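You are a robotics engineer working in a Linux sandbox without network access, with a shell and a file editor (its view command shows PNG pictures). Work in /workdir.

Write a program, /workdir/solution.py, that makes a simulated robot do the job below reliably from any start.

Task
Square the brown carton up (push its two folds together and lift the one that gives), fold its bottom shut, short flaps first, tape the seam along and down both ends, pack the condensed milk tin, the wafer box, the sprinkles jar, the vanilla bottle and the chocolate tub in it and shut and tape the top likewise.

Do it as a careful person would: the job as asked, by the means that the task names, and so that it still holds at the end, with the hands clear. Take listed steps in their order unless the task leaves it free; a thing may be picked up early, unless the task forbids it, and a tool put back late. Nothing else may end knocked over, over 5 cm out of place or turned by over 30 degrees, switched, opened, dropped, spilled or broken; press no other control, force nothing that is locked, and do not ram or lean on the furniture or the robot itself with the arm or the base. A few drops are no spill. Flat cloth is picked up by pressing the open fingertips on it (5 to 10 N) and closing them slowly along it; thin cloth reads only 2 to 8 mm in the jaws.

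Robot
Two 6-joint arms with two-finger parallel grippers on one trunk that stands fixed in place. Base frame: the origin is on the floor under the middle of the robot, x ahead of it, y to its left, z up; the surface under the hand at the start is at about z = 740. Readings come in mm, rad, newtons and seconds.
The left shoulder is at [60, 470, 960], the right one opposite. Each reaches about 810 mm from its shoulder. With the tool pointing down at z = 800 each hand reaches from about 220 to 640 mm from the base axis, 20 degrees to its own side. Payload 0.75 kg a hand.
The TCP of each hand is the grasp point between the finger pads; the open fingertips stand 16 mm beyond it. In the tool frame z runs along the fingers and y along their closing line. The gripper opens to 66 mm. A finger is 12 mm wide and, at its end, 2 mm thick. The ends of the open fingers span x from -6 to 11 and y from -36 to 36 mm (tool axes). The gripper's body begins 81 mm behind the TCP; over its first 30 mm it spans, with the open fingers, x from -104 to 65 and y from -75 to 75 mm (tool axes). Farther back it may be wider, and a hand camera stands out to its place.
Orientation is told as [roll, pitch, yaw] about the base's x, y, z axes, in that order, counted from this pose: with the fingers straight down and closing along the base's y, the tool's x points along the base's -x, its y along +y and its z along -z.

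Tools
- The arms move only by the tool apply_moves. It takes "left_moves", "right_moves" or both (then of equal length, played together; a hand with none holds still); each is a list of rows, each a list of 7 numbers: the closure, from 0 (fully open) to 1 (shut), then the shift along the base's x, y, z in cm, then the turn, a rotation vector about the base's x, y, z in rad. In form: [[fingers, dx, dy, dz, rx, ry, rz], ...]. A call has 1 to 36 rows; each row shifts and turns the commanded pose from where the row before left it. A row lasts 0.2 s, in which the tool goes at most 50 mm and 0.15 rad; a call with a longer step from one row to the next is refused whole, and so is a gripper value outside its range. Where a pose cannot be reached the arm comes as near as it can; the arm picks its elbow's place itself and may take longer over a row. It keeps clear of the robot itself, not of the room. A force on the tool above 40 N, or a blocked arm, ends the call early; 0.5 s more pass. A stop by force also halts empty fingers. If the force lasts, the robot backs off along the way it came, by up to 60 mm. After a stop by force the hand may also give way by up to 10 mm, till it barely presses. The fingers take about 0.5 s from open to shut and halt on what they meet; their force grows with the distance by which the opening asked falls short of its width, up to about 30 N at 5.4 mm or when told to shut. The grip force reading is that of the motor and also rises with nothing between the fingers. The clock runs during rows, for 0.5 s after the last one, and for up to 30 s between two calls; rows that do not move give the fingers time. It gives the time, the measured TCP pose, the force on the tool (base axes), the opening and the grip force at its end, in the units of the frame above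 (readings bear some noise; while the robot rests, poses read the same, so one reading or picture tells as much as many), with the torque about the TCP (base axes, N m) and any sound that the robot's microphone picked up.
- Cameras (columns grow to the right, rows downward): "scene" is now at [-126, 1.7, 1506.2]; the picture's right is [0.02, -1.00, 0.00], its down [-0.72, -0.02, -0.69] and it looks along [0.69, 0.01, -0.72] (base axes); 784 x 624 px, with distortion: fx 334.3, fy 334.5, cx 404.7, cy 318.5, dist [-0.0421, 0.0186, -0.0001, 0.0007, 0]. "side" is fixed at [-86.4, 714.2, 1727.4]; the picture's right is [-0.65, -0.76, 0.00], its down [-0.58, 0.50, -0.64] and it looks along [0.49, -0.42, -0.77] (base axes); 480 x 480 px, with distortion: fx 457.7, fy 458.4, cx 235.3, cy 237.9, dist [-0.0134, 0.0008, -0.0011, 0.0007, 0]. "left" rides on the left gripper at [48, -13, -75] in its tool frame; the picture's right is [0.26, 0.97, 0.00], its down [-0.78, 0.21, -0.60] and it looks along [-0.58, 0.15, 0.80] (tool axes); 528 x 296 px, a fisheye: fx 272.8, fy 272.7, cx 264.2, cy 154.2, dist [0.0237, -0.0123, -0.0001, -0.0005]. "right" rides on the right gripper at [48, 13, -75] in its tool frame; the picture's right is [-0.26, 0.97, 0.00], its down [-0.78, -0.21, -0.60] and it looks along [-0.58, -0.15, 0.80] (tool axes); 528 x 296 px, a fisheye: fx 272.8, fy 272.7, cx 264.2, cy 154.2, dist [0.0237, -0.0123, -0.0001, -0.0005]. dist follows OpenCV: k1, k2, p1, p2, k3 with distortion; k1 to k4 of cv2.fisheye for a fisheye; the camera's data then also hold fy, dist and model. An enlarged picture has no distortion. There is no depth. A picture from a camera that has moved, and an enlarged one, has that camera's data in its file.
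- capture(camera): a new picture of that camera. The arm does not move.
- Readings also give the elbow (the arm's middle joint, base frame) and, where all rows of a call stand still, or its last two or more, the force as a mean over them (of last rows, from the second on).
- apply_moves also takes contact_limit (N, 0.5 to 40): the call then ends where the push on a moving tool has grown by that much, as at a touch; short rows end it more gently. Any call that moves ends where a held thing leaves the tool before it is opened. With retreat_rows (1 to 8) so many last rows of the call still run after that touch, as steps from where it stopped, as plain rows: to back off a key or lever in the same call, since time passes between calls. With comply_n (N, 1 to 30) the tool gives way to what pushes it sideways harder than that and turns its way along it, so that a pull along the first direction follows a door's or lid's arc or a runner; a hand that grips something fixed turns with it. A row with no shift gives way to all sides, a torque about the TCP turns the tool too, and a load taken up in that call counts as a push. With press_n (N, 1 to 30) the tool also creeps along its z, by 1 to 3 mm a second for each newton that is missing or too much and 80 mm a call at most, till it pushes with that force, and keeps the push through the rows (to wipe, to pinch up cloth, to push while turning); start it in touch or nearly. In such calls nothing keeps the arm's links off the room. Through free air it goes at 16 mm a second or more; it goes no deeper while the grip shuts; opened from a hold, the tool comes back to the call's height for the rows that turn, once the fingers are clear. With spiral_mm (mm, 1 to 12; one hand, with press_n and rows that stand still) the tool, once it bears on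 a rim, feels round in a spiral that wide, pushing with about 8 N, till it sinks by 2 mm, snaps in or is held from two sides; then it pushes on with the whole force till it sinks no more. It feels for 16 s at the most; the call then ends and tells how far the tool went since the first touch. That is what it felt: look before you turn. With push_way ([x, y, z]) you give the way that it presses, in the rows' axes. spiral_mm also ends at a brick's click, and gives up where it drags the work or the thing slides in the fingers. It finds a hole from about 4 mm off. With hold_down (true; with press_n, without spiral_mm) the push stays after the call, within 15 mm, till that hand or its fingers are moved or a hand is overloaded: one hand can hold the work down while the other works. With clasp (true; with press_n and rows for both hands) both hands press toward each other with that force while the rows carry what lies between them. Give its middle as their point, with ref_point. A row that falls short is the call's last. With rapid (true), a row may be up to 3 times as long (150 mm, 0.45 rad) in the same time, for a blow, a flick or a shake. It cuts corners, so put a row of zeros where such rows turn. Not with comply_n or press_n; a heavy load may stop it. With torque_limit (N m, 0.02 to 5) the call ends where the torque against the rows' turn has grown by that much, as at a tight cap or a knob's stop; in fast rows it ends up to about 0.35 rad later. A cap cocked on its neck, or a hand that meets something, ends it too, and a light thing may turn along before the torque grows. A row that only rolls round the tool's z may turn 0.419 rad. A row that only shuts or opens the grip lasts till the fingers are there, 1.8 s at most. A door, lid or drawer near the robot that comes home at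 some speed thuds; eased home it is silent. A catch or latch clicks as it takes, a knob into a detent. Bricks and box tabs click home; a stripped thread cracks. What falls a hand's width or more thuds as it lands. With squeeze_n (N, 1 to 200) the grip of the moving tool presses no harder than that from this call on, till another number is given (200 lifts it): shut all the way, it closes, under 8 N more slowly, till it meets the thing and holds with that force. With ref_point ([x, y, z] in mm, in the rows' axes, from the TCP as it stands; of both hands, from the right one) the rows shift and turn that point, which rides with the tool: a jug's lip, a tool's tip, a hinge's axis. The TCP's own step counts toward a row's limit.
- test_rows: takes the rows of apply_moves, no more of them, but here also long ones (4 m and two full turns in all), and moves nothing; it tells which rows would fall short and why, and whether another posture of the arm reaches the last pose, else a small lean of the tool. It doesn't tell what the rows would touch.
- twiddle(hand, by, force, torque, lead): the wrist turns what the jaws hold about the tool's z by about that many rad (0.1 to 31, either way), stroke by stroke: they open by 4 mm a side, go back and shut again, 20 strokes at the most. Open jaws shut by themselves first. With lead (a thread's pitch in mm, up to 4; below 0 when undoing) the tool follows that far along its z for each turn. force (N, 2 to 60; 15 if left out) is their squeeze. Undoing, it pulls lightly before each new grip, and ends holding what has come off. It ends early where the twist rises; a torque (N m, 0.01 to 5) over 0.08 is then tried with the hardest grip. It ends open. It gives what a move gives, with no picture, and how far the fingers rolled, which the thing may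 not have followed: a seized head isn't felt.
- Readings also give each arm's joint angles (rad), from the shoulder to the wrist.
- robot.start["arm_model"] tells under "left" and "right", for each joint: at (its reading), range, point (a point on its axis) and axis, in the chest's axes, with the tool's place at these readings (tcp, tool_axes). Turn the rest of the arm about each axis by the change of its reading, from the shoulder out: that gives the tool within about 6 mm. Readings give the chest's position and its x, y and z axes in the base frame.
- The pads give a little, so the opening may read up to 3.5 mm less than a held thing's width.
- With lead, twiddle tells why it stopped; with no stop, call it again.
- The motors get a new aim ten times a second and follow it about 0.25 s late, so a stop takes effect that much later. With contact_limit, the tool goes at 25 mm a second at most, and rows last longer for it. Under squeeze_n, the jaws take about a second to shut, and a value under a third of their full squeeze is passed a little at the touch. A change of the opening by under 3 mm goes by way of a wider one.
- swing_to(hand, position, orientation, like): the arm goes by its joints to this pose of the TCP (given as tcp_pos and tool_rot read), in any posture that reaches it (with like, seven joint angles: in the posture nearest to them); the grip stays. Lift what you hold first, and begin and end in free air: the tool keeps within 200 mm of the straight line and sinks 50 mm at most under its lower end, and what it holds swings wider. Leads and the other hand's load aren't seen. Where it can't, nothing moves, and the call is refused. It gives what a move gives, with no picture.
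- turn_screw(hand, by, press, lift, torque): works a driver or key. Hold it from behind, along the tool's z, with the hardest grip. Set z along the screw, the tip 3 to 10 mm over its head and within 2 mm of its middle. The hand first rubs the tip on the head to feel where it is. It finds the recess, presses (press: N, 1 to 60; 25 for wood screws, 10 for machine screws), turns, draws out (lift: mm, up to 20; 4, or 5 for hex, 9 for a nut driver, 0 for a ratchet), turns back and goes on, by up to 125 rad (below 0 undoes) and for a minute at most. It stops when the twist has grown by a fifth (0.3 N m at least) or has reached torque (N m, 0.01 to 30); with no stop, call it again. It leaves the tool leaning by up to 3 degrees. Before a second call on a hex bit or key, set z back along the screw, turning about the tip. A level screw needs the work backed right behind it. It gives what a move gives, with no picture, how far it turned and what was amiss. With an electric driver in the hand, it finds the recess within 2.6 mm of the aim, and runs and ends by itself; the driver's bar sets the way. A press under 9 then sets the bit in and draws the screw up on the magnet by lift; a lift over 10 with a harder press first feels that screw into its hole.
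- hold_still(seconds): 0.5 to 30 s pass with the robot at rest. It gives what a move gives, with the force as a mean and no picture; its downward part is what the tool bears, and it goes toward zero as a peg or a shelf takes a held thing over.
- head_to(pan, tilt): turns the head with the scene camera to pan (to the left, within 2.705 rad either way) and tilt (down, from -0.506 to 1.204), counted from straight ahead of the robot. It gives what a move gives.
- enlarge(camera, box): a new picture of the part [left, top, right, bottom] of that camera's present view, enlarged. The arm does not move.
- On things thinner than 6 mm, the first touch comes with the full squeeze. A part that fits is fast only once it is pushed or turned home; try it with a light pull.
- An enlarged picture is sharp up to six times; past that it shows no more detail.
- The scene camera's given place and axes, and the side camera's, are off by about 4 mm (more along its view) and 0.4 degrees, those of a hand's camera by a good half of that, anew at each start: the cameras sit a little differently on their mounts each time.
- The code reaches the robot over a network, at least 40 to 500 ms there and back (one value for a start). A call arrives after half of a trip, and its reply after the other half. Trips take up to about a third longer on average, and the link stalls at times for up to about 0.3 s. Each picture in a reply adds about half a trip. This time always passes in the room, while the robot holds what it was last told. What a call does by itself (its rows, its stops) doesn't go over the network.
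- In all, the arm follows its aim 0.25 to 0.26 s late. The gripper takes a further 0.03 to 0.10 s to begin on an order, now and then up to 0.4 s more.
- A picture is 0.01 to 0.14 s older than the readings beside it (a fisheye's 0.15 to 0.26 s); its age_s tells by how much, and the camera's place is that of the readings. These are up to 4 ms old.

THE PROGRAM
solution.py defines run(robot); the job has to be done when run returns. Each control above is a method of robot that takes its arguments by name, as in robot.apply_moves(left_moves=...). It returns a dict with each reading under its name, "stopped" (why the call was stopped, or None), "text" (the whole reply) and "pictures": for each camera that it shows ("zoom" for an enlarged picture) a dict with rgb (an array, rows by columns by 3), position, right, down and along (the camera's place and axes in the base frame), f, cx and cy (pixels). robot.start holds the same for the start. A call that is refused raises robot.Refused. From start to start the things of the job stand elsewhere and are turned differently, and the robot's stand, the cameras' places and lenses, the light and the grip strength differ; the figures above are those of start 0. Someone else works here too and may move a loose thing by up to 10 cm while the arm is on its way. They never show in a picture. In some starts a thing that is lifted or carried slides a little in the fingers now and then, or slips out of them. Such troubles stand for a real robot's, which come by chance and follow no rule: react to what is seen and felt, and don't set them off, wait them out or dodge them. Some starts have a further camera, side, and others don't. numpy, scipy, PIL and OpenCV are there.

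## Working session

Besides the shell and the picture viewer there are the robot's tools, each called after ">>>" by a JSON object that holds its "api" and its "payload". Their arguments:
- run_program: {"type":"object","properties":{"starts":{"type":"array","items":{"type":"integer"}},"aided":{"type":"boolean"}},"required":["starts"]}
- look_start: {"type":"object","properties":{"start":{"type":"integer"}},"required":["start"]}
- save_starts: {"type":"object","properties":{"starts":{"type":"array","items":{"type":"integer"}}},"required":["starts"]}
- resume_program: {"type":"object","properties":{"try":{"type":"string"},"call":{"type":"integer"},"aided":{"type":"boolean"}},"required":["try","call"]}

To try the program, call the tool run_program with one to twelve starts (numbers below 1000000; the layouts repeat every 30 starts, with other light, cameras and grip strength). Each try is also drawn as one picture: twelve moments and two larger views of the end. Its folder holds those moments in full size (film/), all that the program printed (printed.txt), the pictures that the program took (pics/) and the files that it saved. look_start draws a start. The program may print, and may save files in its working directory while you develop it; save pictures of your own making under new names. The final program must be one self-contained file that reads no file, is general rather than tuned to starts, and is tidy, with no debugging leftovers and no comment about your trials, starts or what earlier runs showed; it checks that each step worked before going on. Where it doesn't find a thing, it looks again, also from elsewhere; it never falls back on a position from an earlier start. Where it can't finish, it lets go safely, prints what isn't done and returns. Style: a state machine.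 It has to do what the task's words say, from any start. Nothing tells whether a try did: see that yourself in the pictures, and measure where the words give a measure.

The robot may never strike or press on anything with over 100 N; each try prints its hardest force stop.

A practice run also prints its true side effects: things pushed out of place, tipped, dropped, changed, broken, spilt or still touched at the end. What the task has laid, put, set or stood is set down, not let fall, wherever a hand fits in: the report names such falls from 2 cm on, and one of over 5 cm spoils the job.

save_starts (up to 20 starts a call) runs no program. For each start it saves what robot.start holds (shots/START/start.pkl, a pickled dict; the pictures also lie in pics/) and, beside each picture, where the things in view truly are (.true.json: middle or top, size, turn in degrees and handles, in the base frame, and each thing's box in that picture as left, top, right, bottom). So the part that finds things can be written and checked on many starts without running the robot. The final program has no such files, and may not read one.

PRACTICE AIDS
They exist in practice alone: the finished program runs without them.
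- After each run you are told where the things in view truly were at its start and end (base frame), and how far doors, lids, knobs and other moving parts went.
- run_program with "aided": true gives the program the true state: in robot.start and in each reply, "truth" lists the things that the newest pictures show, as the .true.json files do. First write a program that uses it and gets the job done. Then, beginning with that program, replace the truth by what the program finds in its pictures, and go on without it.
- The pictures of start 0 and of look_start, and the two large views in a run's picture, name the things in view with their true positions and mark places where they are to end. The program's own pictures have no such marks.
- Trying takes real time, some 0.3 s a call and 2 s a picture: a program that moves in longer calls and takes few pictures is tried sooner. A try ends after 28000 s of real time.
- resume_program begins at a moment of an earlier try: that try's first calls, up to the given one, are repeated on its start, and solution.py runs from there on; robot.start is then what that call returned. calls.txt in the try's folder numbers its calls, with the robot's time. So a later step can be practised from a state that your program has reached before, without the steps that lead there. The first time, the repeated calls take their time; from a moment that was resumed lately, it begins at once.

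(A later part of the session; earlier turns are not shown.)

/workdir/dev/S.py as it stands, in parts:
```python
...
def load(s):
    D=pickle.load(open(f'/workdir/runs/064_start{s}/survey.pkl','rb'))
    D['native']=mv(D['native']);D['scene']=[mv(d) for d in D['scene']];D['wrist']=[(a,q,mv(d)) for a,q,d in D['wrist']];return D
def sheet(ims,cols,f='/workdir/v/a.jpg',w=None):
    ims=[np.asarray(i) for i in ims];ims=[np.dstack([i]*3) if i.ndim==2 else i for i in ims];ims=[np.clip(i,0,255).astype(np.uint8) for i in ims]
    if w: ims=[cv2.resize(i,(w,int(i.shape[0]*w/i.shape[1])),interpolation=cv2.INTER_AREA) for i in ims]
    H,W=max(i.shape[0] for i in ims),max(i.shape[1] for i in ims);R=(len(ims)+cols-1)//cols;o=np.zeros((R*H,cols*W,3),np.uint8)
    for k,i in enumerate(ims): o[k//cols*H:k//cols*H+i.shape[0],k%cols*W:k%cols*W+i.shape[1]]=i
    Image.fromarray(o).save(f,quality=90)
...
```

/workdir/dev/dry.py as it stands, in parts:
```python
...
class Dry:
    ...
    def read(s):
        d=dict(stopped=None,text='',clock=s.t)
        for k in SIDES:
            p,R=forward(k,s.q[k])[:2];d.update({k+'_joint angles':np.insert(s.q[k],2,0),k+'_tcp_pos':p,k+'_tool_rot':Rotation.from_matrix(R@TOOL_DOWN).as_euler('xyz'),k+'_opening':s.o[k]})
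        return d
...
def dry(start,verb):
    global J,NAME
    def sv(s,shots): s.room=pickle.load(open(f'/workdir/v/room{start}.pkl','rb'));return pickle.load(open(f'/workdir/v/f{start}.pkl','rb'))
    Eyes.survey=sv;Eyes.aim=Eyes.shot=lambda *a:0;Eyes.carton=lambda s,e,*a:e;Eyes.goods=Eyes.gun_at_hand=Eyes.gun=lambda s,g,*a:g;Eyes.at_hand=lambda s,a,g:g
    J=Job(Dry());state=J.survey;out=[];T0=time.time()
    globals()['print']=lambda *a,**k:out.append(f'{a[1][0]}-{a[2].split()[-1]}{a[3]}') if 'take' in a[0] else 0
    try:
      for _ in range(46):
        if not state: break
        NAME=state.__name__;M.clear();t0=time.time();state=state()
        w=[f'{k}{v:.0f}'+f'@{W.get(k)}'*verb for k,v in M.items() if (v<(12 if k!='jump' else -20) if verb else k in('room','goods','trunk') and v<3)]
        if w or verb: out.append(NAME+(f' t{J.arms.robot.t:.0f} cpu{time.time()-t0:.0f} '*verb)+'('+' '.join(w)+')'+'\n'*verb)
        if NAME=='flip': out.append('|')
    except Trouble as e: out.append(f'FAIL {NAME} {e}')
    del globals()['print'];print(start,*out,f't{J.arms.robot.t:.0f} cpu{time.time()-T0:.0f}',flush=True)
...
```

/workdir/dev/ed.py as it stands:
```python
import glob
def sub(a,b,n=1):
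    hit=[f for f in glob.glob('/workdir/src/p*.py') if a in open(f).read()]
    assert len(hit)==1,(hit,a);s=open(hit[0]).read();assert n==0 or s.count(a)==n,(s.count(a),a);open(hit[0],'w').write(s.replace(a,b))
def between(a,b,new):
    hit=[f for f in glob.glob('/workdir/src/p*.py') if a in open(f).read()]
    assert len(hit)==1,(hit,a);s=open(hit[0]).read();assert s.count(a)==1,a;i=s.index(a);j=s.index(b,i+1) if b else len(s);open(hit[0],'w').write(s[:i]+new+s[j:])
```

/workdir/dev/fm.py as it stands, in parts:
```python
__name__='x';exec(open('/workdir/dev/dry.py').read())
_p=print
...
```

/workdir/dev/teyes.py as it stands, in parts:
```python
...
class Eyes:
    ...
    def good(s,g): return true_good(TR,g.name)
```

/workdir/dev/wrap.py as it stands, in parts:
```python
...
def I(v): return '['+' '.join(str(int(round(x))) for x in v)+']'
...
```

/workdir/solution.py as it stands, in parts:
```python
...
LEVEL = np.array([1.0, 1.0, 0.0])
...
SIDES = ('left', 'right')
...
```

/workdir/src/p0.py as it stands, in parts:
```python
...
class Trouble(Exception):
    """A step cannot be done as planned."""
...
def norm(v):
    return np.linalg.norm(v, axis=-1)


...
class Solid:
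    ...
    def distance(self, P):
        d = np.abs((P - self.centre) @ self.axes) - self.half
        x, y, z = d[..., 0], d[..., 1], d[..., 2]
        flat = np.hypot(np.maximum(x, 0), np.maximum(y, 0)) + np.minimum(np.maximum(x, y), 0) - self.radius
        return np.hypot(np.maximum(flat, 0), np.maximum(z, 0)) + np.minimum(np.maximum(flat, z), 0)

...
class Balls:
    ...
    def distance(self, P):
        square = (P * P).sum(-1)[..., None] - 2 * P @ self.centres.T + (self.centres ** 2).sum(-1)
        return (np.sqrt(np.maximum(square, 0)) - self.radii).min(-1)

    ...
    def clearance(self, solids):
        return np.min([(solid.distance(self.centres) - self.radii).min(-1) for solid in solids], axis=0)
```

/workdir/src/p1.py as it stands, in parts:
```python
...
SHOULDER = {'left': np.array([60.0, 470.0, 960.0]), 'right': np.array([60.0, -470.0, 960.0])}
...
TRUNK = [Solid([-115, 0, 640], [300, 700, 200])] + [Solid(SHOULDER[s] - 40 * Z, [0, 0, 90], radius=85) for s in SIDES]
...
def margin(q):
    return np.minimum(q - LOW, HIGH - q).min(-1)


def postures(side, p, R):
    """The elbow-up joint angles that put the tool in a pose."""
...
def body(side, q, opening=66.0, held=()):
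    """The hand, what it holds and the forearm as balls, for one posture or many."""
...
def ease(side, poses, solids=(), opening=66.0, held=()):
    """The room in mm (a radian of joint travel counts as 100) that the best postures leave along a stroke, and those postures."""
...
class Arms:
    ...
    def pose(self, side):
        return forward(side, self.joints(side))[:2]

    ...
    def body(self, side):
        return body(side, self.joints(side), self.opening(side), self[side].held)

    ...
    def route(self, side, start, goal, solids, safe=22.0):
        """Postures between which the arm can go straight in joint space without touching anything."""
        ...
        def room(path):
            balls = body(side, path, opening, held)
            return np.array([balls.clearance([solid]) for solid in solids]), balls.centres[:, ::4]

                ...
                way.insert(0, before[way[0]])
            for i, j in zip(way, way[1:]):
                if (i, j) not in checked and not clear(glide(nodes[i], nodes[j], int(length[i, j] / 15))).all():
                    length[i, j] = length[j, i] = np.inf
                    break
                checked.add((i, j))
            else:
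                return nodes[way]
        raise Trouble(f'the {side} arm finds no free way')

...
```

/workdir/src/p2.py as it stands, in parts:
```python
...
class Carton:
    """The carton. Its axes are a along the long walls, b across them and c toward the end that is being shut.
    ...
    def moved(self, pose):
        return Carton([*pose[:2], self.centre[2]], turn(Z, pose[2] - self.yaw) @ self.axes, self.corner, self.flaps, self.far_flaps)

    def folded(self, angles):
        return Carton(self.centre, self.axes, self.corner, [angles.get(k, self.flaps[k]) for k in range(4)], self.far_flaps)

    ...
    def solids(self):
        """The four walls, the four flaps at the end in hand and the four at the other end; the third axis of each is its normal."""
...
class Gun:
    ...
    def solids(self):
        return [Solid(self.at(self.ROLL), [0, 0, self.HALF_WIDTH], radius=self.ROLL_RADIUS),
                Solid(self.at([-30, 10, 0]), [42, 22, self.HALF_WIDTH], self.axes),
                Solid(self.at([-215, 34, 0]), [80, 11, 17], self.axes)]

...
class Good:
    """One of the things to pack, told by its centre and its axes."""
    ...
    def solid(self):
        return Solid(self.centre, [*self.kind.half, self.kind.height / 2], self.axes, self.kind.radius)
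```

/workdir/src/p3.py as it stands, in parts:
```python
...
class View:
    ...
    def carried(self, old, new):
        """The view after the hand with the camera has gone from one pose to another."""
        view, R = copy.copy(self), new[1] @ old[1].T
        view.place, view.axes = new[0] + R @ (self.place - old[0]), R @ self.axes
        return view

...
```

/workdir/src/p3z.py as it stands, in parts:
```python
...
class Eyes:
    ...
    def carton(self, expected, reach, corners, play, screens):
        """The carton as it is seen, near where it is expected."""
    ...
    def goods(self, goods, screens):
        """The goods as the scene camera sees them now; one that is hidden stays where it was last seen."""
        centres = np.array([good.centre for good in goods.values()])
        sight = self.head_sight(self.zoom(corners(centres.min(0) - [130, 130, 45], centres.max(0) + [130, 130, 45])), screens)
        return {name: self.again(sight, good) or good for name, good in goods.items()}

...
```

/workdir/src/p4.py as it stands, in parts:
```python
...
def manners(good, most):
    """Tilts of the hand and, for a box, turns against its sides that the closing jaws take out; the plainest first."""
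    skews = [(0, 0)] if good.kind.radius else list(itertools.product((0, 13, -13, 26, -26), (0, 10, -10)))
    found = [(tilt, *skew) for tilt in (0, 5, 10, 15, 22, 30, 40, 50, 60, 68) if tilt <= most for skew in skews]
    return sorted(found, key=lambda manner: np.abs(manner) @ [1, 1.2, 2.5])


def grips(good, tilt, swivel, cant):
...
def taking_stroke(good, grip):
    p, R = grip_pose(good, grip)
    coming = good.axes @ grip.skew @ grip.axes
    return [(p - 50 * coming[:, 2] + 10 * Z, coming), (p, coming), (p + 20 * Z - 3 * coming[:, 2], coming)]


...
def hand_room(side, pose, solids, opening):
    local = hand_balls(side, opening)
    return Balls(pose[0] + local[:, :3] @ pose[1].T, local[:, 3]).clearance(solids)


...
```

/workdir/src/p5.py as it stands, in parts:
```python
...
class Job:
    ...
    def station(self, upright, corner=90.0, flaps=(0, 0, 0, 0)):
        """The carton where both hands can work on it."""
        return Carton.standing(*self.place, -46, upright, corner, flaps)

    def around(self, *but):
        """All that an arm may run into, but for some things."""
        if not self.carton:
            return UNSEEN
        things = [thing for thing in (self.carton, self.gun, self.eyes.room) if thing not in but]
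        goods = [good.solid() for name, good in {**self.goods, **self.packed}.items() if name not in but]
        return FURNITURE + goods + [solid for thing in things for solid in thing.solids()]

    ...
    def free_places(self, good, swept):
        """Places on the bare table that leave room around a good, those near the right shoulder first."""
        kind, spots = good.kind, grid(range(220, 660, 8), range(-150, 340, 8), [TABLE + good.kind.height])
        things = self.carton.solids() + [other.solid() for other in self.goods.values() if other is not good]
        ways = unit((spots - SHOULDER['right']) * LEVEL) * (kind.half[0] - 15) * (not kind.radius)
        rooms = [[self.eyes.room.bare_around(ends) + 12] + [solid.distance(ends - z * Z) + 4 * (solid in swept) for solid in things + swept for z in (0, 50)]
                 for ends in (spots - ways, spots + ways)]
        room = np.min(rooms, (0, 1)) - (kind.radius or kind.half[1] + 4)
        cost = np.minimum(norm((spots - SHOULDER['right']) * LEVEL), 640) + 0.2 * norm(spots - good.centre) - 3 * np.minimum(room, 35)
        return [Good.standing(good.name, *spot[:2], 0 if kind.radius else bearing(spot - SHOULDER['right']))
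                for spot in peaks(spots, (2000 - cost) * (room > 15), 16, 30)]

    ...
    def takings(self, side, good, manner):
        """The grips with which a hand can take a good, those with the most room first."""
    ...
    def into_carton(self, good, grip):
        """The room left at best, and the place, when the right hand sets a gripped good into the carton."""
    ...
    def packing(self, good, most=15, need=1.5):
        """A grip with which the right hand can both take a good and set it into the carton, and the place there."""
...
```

```bash
cd /workdir && python3 - <<'E'
s=open('dev/dry.py').read()
s=s.replace("return pickle.load(open(f'/workdir/v/f{start}.pkl','rb'))","f=pickle.load(open(f'/workdir/v/f{start}.pkl','rb'));return f[0].moved(f[0].pose) if hasattr(f[0],'pose') else Carton(f[0].centre,f[0].axes,f[0].corner),f[1],{n:Good(n,g.centre,g.axes) for n,g in f[2].items()}")
s=s.replace("Eyes.carton=lambda s,e,*a:e;","Eyes.carton=lambda s,e,*a:e.folded({2:90,3:90}) if NAME=='put_gun_back' else e;")
open('dev/dry.py','w').write(s)
E
time dev/par dev/dry.py
```

```text
1 l-jar0 l-tin0 flip(trunk2) | l-tin0 r-tin10 l-box15 r-box0 l-jar0 r-jar10 l-bottle0 r-bottle10 l-tub15 r-tub0 t721 cpu11
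2 l-bottle22 l-tin0 take_gun(room-13) put_gun_back(room-13) flip(trunk2) | r-tin5 l-jar0 r-jar10 l-bottle15 r-bottle10 l-tub22 r-tub0 l-box22 pack(room-5) r-box0 take_gun(room-13) tape(room-9) put_gun_back(room-13) t722 cpu27
4 l-jar0 l-box5 take_gun(room-4) put_gun_back(room-4) flip(trunk2) | r-jar10 l-tin40 r-tin5 l-box0 r-box5 l-bottle0 r-bottle10 l-tub40 r-tub0 take_gun(room-4) put_gun_back(room-4) t713 cpu13
8 take_gun(room-0) put_gun_back(room-0) flip(trunk2) | r-tin10 l-box10 r-box0 l-jar0 r-jar10 l-bottle0 r-bottle10 l-tub10 r-tub5 take_gun(room-0) put_gun_back(room-0) t675 cpu14
9 l-tin0 l-bottle0 take_gun(room-2) put_gun_back(room-2) flip(trunk2) | r-tin5 l-box15 r-box5 l-jar0 r-jar10 l-bottle0 r-bottle10 l-tub0 r-tub5 take_gun(room-2) put_gun_back(room-2) t714 cpu14
13 l-bottle0 flip(trunk2) | r-bottle10 l-tin0 r-tin5 l-jar0 r-jar10 l-tub0 r-tub0 FAIL pack no hand can get at the goods t493 cpu19
15 l-bottle0 l-tin5 flip(trunk2) | r-bottle10 l-tin10 r-tin5 l-box0 r-box10 l-jar0 r-jar10 l-tub22 r-tub0 t700 cpu12
18 l-bottle0 l-box40 take_gun(room-13) put_gun_back(room-13) flip(trunk2) | r-bottle10 l-tin0 r-tin5 l-box0 r-box5 l-jar5 r-jar10 l-tub0 r-tub0 take_gun(room-13) put_gun_back(room-13) t704 cpu12
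19 r-tin5 l-bottle5 flip(trunk2) | r-tin5 l-box10 r-box0 l-jar22 r-jar10 l-bottle0 r-bottle10 l-tub0 r-tub0 t717 cpu13
21 l-box0 take_gun(room3) put_gun_back(room3) flip(trunk2 room-5) | l-tin0 r-tin5 l-box0 r-box0 l-jar0 r-jar10 l-bottle0 r-bottle10 l-tub50 r-tub5 take_gun(room3) tape(room-4) put_gun_back(room3) t721 cpu17
23 r-jar0 r-box30 l-tin0 l-bottle5 take_gun(room3) put_gun_back(room3) flip(trunk2) | r-bottle10 l-tin0 r-tin5 r-jar15 FAIL pack the right arm finds no free way t473 cpu14
29 r-bottle22 l-jar0 flip(trunk2) | r-bottle10 l-tin0 r-tin5 l-box30 r-box10 l-jar0 r-jar10 l-tub0 r-tub5 tape(room-10) t718 cpu13
real	1m39.449s
user	2m59.399s
sys	0m0.840s
```

```bash
cd /workdir && cat > /tmp/t.py <<'E'
import sys
sys.argv=['x']
exec(open('/workdir/dev/dry.py').read().split("if __name__")[0])
dry(13,False)
g=J.goods['wafer box'];print(g.centre,g.yaw,J.carton.pose)
J.leeway=-14
pl=J.free_places(g,[]);print([(I(p.centre),bool(J.packing(p,10,3))) for p in pl])
for m in manners(g,90)[:200:1]:
    n=[len(J.takings(s,g,m)) for s in SIDES]
    if any(n): print(m,n,end='; ')
h=J.eyes.room.height
im=np.clip(h*2,0,255)[::-1,::-1];sheet([cv2.resize(im,None,fx=4,fy=4,interpolation=cv2.INTER_NEAREST),np.array(Image.open(glob.glob('/workdir/shots/13/pics/*scene.png')[0]).convert('RGB'))[100:450]],1)
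E
python3 /tmp/t.py
```

```text
13 l-bottle0 flip(trunk2) | r-bottle10 l-tin0 r-tin5 l-jar0 r-jar10 l-tub0 r-tub0 FAIL pack no hand can get at the goods t493 cpu20
[646.6 108.8 780. ] 12.0 [ 405. -133.  -46.]
[('[292 -14 780]', False), ('[276 -46 780]', False), ('[300 18 780]', False), ('[332 26 780]', False), ('[300 50 780]', False), ('[636 114 780]', False), ('[644 146 780]', False), ('[612 90 780]', False), ('[604 122 780]', False), ('[612 154 780]', False), ('[580 98 780]', False), ('[644 178 780]', False), ('[588 66 780]', False), ('[580 146 780]', False), ('[332 58 780]', False), ('[324 -6 780]', False)]
(50, 0, 0) [2, 0]; (30, 0, -10) [2, 0]; (40, -13, 0) [2, 0]; (60, 0, 0) [2, 0]; (30, -26, 0) [2, 0]; (40, 0, -10) [2, 0]; (50, -13, 0) [2, 0]; (68, 0, 0) [1, 0]; (30, -13, -10) [2, 0]; (40, -26, 0) [2, 0]; (50, 0, -10) [2, 0]; (60, -13, 0) [2, 0]; (40, -13, 10) [1, 0]; (40, -13, -10) [2, 0]; (50, -26, 0) [2, 0]; (68, -13, 0) [1, 0]; (60, 0, -10) [2, 0]; (30, -26, -10) [2, 0]; (50, -13, 10) [2, 0]; (50, -13, -10) [2, 0]; (60, -26, 0) [2, 0]; (68, 0, -10) [1, 0]; (40, -26, 10) [2, 0]; (40, -26, -10) [2, 0]; (68, -26, 0) [1, 0]; (60, -13, 10) [2, 0]; (60, -13, -10) [2, 0]; (50, -26, 10) [2, 0]; (50, -26, -10) [2, 0]; (68, -13, 10) [1, 0]; (68, -13, -10) [1, 0]; (60, -26, 10) [2, 0]; (60, -26, -10) [2, 0]; (68, -26, 10) [1, 0]; (68, -26, -10) [1, 0]; 
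```

View /workdir/v/a.jpg

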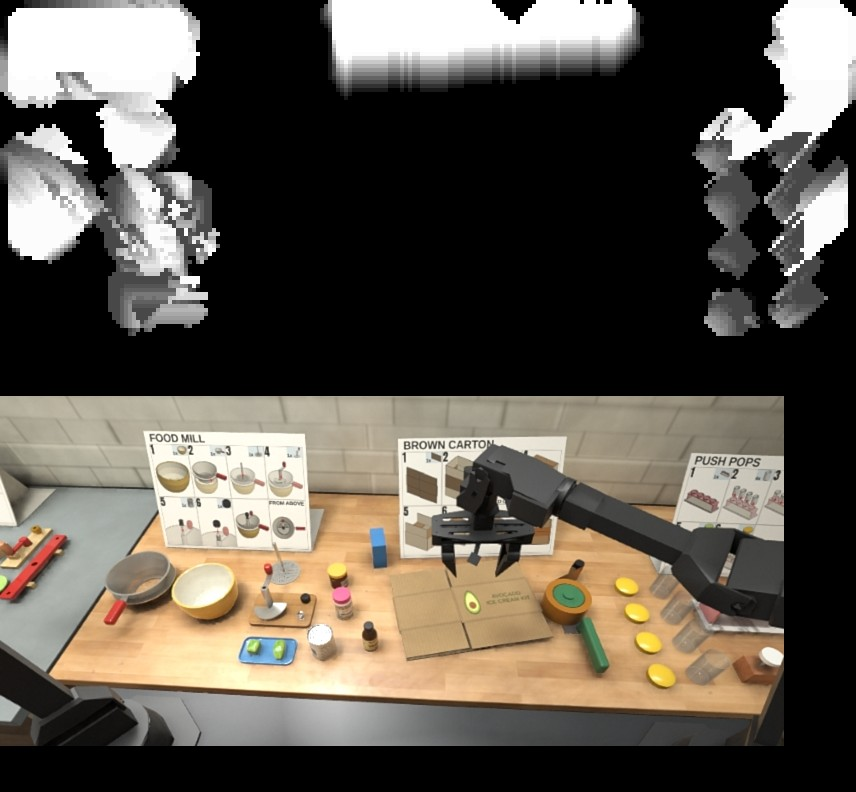

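```bash
cd /workdir && cat > /tmp/t.py <<'E'
import sys
sys.argv=['x']
exec(open('/workdir/dev/dry.py').read().split("if __name__")[0])
dry(13,False)
g=J.goods['wafer box'];box=J.carton
for n,p in J.packed.items(): print(n,(p.centre-box.centre)@box.axes)
J.leeway=6
for p in J.free_places(g,[])[:3]:
  for m in manners(p,15)[:12]:
    t=J.takings('right',p,m)
    print(m,[round(J.into_carton(p,x)[0],1) for x in t],end='; ')
  print()
dry(23,False)
print(J.carried[0].name,J.carried[0].centre,J.carton.pose,J.arms.pose('right')[0],np.degrees(J.arms['right'].q),J.leeway,J.carton.flaps)
print(J.arms.body('right').clearance(J.carton.solids()),[ (n,I(g.centre)) for n,g in J.goods.items()])
E
python3 /tmp/t.py
```

```text
13 l-bottle0 flip(trunk2) | r-bottle10 l-tin0 r-tin5 l-jar0 r-jar10 l-tub0 r-tub0 FAIL pack no hand can get at the goods t493 cpu20
vanilla bottle [-73.   -1.   -9.2]
condensed milk tin [-34.  -42.  -17.2]
sprinkles jar [ 36.   41.  -12.8]
chocolate tub [-34.   23.  -23.2]
(0, 0, 0) []; (5, 0, 0) []; (10, 0, 0) []; (15, 0, 0) []; (0, 13, 0) []; (0, -13, 0) []; (5, 13, 0) []; (5, -13, 0) []; (0, 0, 10) []; (0, 0, -10) []; (10, 13, 0) []; (10, -13, 0) []; 
(0, 0, 0) []; (5, 0, 0) []; (10, 0, 0) []; (15, 0, 0) []; (0, 13, 0) []; (0, -13, 0) []; (5, 13, 0) []; (5, -13, 0) []; (0, 0, 10) []; (0, 0, -10) []; (10, 13, 0) []; (10, -13, 0) []; 
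(0, 0, 0) []; (5, 0, 0) []; (10, 0, 0) []; (15, 0, 0) []; (0, 13, 0) []; (0, -13, 0) []; (5, 13, 0) []; (5, -13, 0) []; (0, 0, 10) []; (0, 0, -10) []; (10, 13, 0) []; (10, -13, 0) []; 
23 r-jar0 r-box30 l-tin0 l-bottle5 take_gun(room3) put_gun_back(room3) flip(trunk2) | r-bottle10 l-tin0 r-tin5 r-jar15 FAIL pack the right arm finds no free way t473 cpu16
sprinkles jar [ 228.  -150.   777.5] [ 405. -170.  -46.] [ 230.1 -150.   827.7] [ 69.7  14.3 121.5 -21.7  41.   85.8] 1 [-50. -50. -50. -50.]
6.603843935788394 [('wafer box', '[556 -6 780]'), ('sprinkles jar', '[228 -150 778]'), ('chocolate tub', '[557 80 767]')]
```

```bash
cd /workdir && cat > /tmp/t.py <<'E'
import sys
sys.argv=['x']
exec(open('/workdir/dev/dry.py').read().split("if __name__")[0])
dry(13,False)
g=J.goods['wafer box'];box=J.carton
J.leeway=6
for p in J.free_places(g,[])[:5]:
  for m in [(0,0,0),(10,0,0)]:
    for grip in grips(p,*m):
        st=taking_stroke(p,grip);r,path=ease('right',st,J.around(p.name),grip.opening)
        print(I(p.centre),m,bool(postures('right',*st[1])),round(hand_room('right',st[1],J.around(p.name,J.eyes.room)+[p.solid()],grip.opening),1),round(r,1), path is not None and (I([body('right',path,grip.opening).clearance([s]).min() for s in TRUNK+J.around(p.name)]),round(margin(path).min(),2)))
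E
python3 /tmp/t.py | head -14
```

```text
13 l-bottle0 flip(trunk2) | r-bottle10 l-tin0 r-tin5 l-jar0 r-jar10 l-tub0 r-tub0 FAIL pack no hand can get at the goods t493 cpu20
[292 -14 780] (0, 0, 0) True -19.9 -19.9 ('[50 371 173 54 26 68 124 67 3 190 39 61 -20 190 40 64 57 165 63 64 288 375 333 163]', np.float64(0.49))
[292 -14 780] (0, 0, 0) False -21.5 -inf False
[292 -14 780] (10, 0, 0) True -22.4 -22.4 ('[46 382 175 54 23 62 121 66 -1 184 45 49 -22 185 47 52 58 163 63 65 279 367 320 188]', np.float64(0.59))
[292 -14 780] (10, 0, 0) False -21.9 -inf False
[292 -14 780] (10, 0, 0) False -16.5 -inf False
[292 -14 780] (10, 0, 0) True -18.5 -18.5 ('[55 358 172 55 28 72 126 69 6 195 29 75 -19 195 30 77 57 165 63 63 297 384 343 140]', np.float64(0.36))
[276 -46 780] (0, 0, 0) True -21.3 -21.3 ('[35 389 176 54 21 47 123 67 -5 178 63 31 -21 179 63 32 51 154 62 57 269 358 304 197]', np.float64(0.6))
[276 -46 780] (0, 0, 0) False -20.3 -inf False
[276 -46 780] (10, 0, 0) True -17.0 -17.0 ('[31 401 179 54 21 45 124 67 -8 173 75 23 -17 173 76 24 52 153 62 57 261 350 291 221]', np.float64(0.69))
[276 -46 780] (10, 0, 0) False -16.5 -inf False
[276 -46 780] (10, 0, 0) False -19.4 -inf False
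[276 -46 780] (10, 0, 0) True -18.0 -18.0 ('[39 375 173 55 21 50 122 66 -2 184 49 40 -18 184 49 41 52 154 63 57 277 365 314 174]', np.float64(0.48))
[300 18 780] (0, 0, 0) True -19.5 -19.5 ('[58 348 172 54 47 95 136 82 19 207 33 86 -19 208 33 89 69 180 75 84 312 399 350 133]', np.float64(0.37))
```

```bash
cd /workdir && python3 - <<'E'
exec(open('dev/ed.py').read())
sub("""        cost = np.minimum(norm((spots - SHOULDER['right']) * LEVEL), 640) + 0.2 * norm(spots - good.centre) - 3 * np.minimum(room, 35)
""","""        palm_room = np.min([solid.distance(spots + 80 * Z) for solid in self.station(True, flaps=[-60] * 4).solids()], 0)
        cost = np.minimum(norm((spots - SHOULDER['right']) * LEVEL), 680) + 0.1 * norm(spots - good.centre)
        cost -= 3 * np.minimum(room, 30) + 1.5 * np.minimum(palm_room, 85)
""")
sub("(2000 - cost) * (room > 15), 16, 30)","(2000 - cost) * (room > 15), 24, 26)")
sub("""        raise Trouble(f'the {side} arm finds no free way')""","""        if safe > 3:
            return self.route(side, start, goal, solids, safe / 3)
        raise Trouble(f'the {side} arm finds no free way')""")
E
time dev/par dev/dry.py
```

```text
1 l-jar0 l-tin0 flip(trunk2) | l-tin0 r-tin15 l-box15 r-box10 l-jar0 r-jar10 l-bottle0 r-bottle10 l-tub15 r-tub0 t726 cpu12
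2 l-bottle22 l-tin0 take_gun(room-13) put_gun_back(room-13) flip(trunk2) | r-bottle10 l-tin0 r-tin5 l-jar0 r-jar10 l-tub22 r-tub0 l-box22 pack(room-5) r-box0 take_gun(room-13) tape(room-9) put_gun_back(room-13) t709 cpu23
4 l-jar0 l-box5 take_gun(room-4) put_gun_back(room-4) flip(trunk2) | r-jar10 l-tin40 r-tin5 l-box0 r-box0 l-bottle0 r-bottle10 l-tub40 r-tub0 take_gun(room-4) put_gun_back(room-4) t708 cpu13
8 take_gun(room-0) put_gun_back(room-0) flip(trunk2) | r-tin10 l-box5 r-box0 l-jar0 r-jar10 l-bottle0 r-bottle10 l-tub10 r-tub0 take_gun(room-0) put_gun_back(room-0) t675 cpu13
9 l-tin0 l-bottle0 take_gun(room-2) put_gun_back(room-2) flip(trunk2) | r-tin5 l-box15 r-box0 l-jar0 r-jar10 l-bottle0 r-bottle10 l-tub0 r-tub0 take_gun(room-2) put_gun_back(room-2) t715 cpu14
13 l-bottle0 flip(trunk2) | r-bottle10 l-tin0 r-tin5 l-box40 r-box10 l-jar0 r-jar10 l-tub0 r-tub5 t678 cpu13
15 l-bottle0 l-tin5 flip(trunk2) | r-bottle10 l-tin5 r-tin5 l-box0 r-box10 l-jar0 r-jar10 l-tub22 r-tub0 t699 cpu12
18 l-bottle0 l-box40 take_gun(room-13) put_gun_back(room-13) flip(trunk2) | r-bottle10 l-tin0 r-tin5 l-box0 r-box0 l-jar5 r-jar10 l-tub0 r-tub0 take_gun(room-13) put_gun_back(room-13) t707 cpu11
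19 r-tin5 l-bottle5 flip(trunk2) | r-tin5 l-box10 r-box0 l-jar22 r-jar10 l-bottle0 r-bottle10 l-tub0 r-tub0 t713 cpu12
21 l-box0 take_gun(room3) put_gun_back(room3) flip(trunk2 room-5) | r-box10 l-tin0 r-tin5 l-jar0 r-jar10 l-bottle0 r-bottle10 l-tub50 r-tub0 take_gun(room3) tape(room-4) put_gun_back(room3) t702 cpu14
23 r-jar0 r-box30 l-tin0 l-bottle5 take_gun(room3) put_gun_back(room3) flip(trunk2) | r-bottle10 l-tin0 r-tin5 r-jar15 pack(trunk3) l-tub22 r-tub5 FAIL pack no hand can get at the goods t533 cpu31
29 r-bottle22 l-jar0 flip(trunk2) | r-bottle10 l-tin0 r-tin5 l-box30 r-box0 l-jar0 r-jar10 l-tub0 r-tub0 tape(room-10) t715 cpu14
real	1m34.885s
user	3m1.598s
sys	0m0.882s
```

```bash
cd /workdir && dev/mk "SNAP=('put_gun_back','raise_flaps')"
```

```text
(no output)
```

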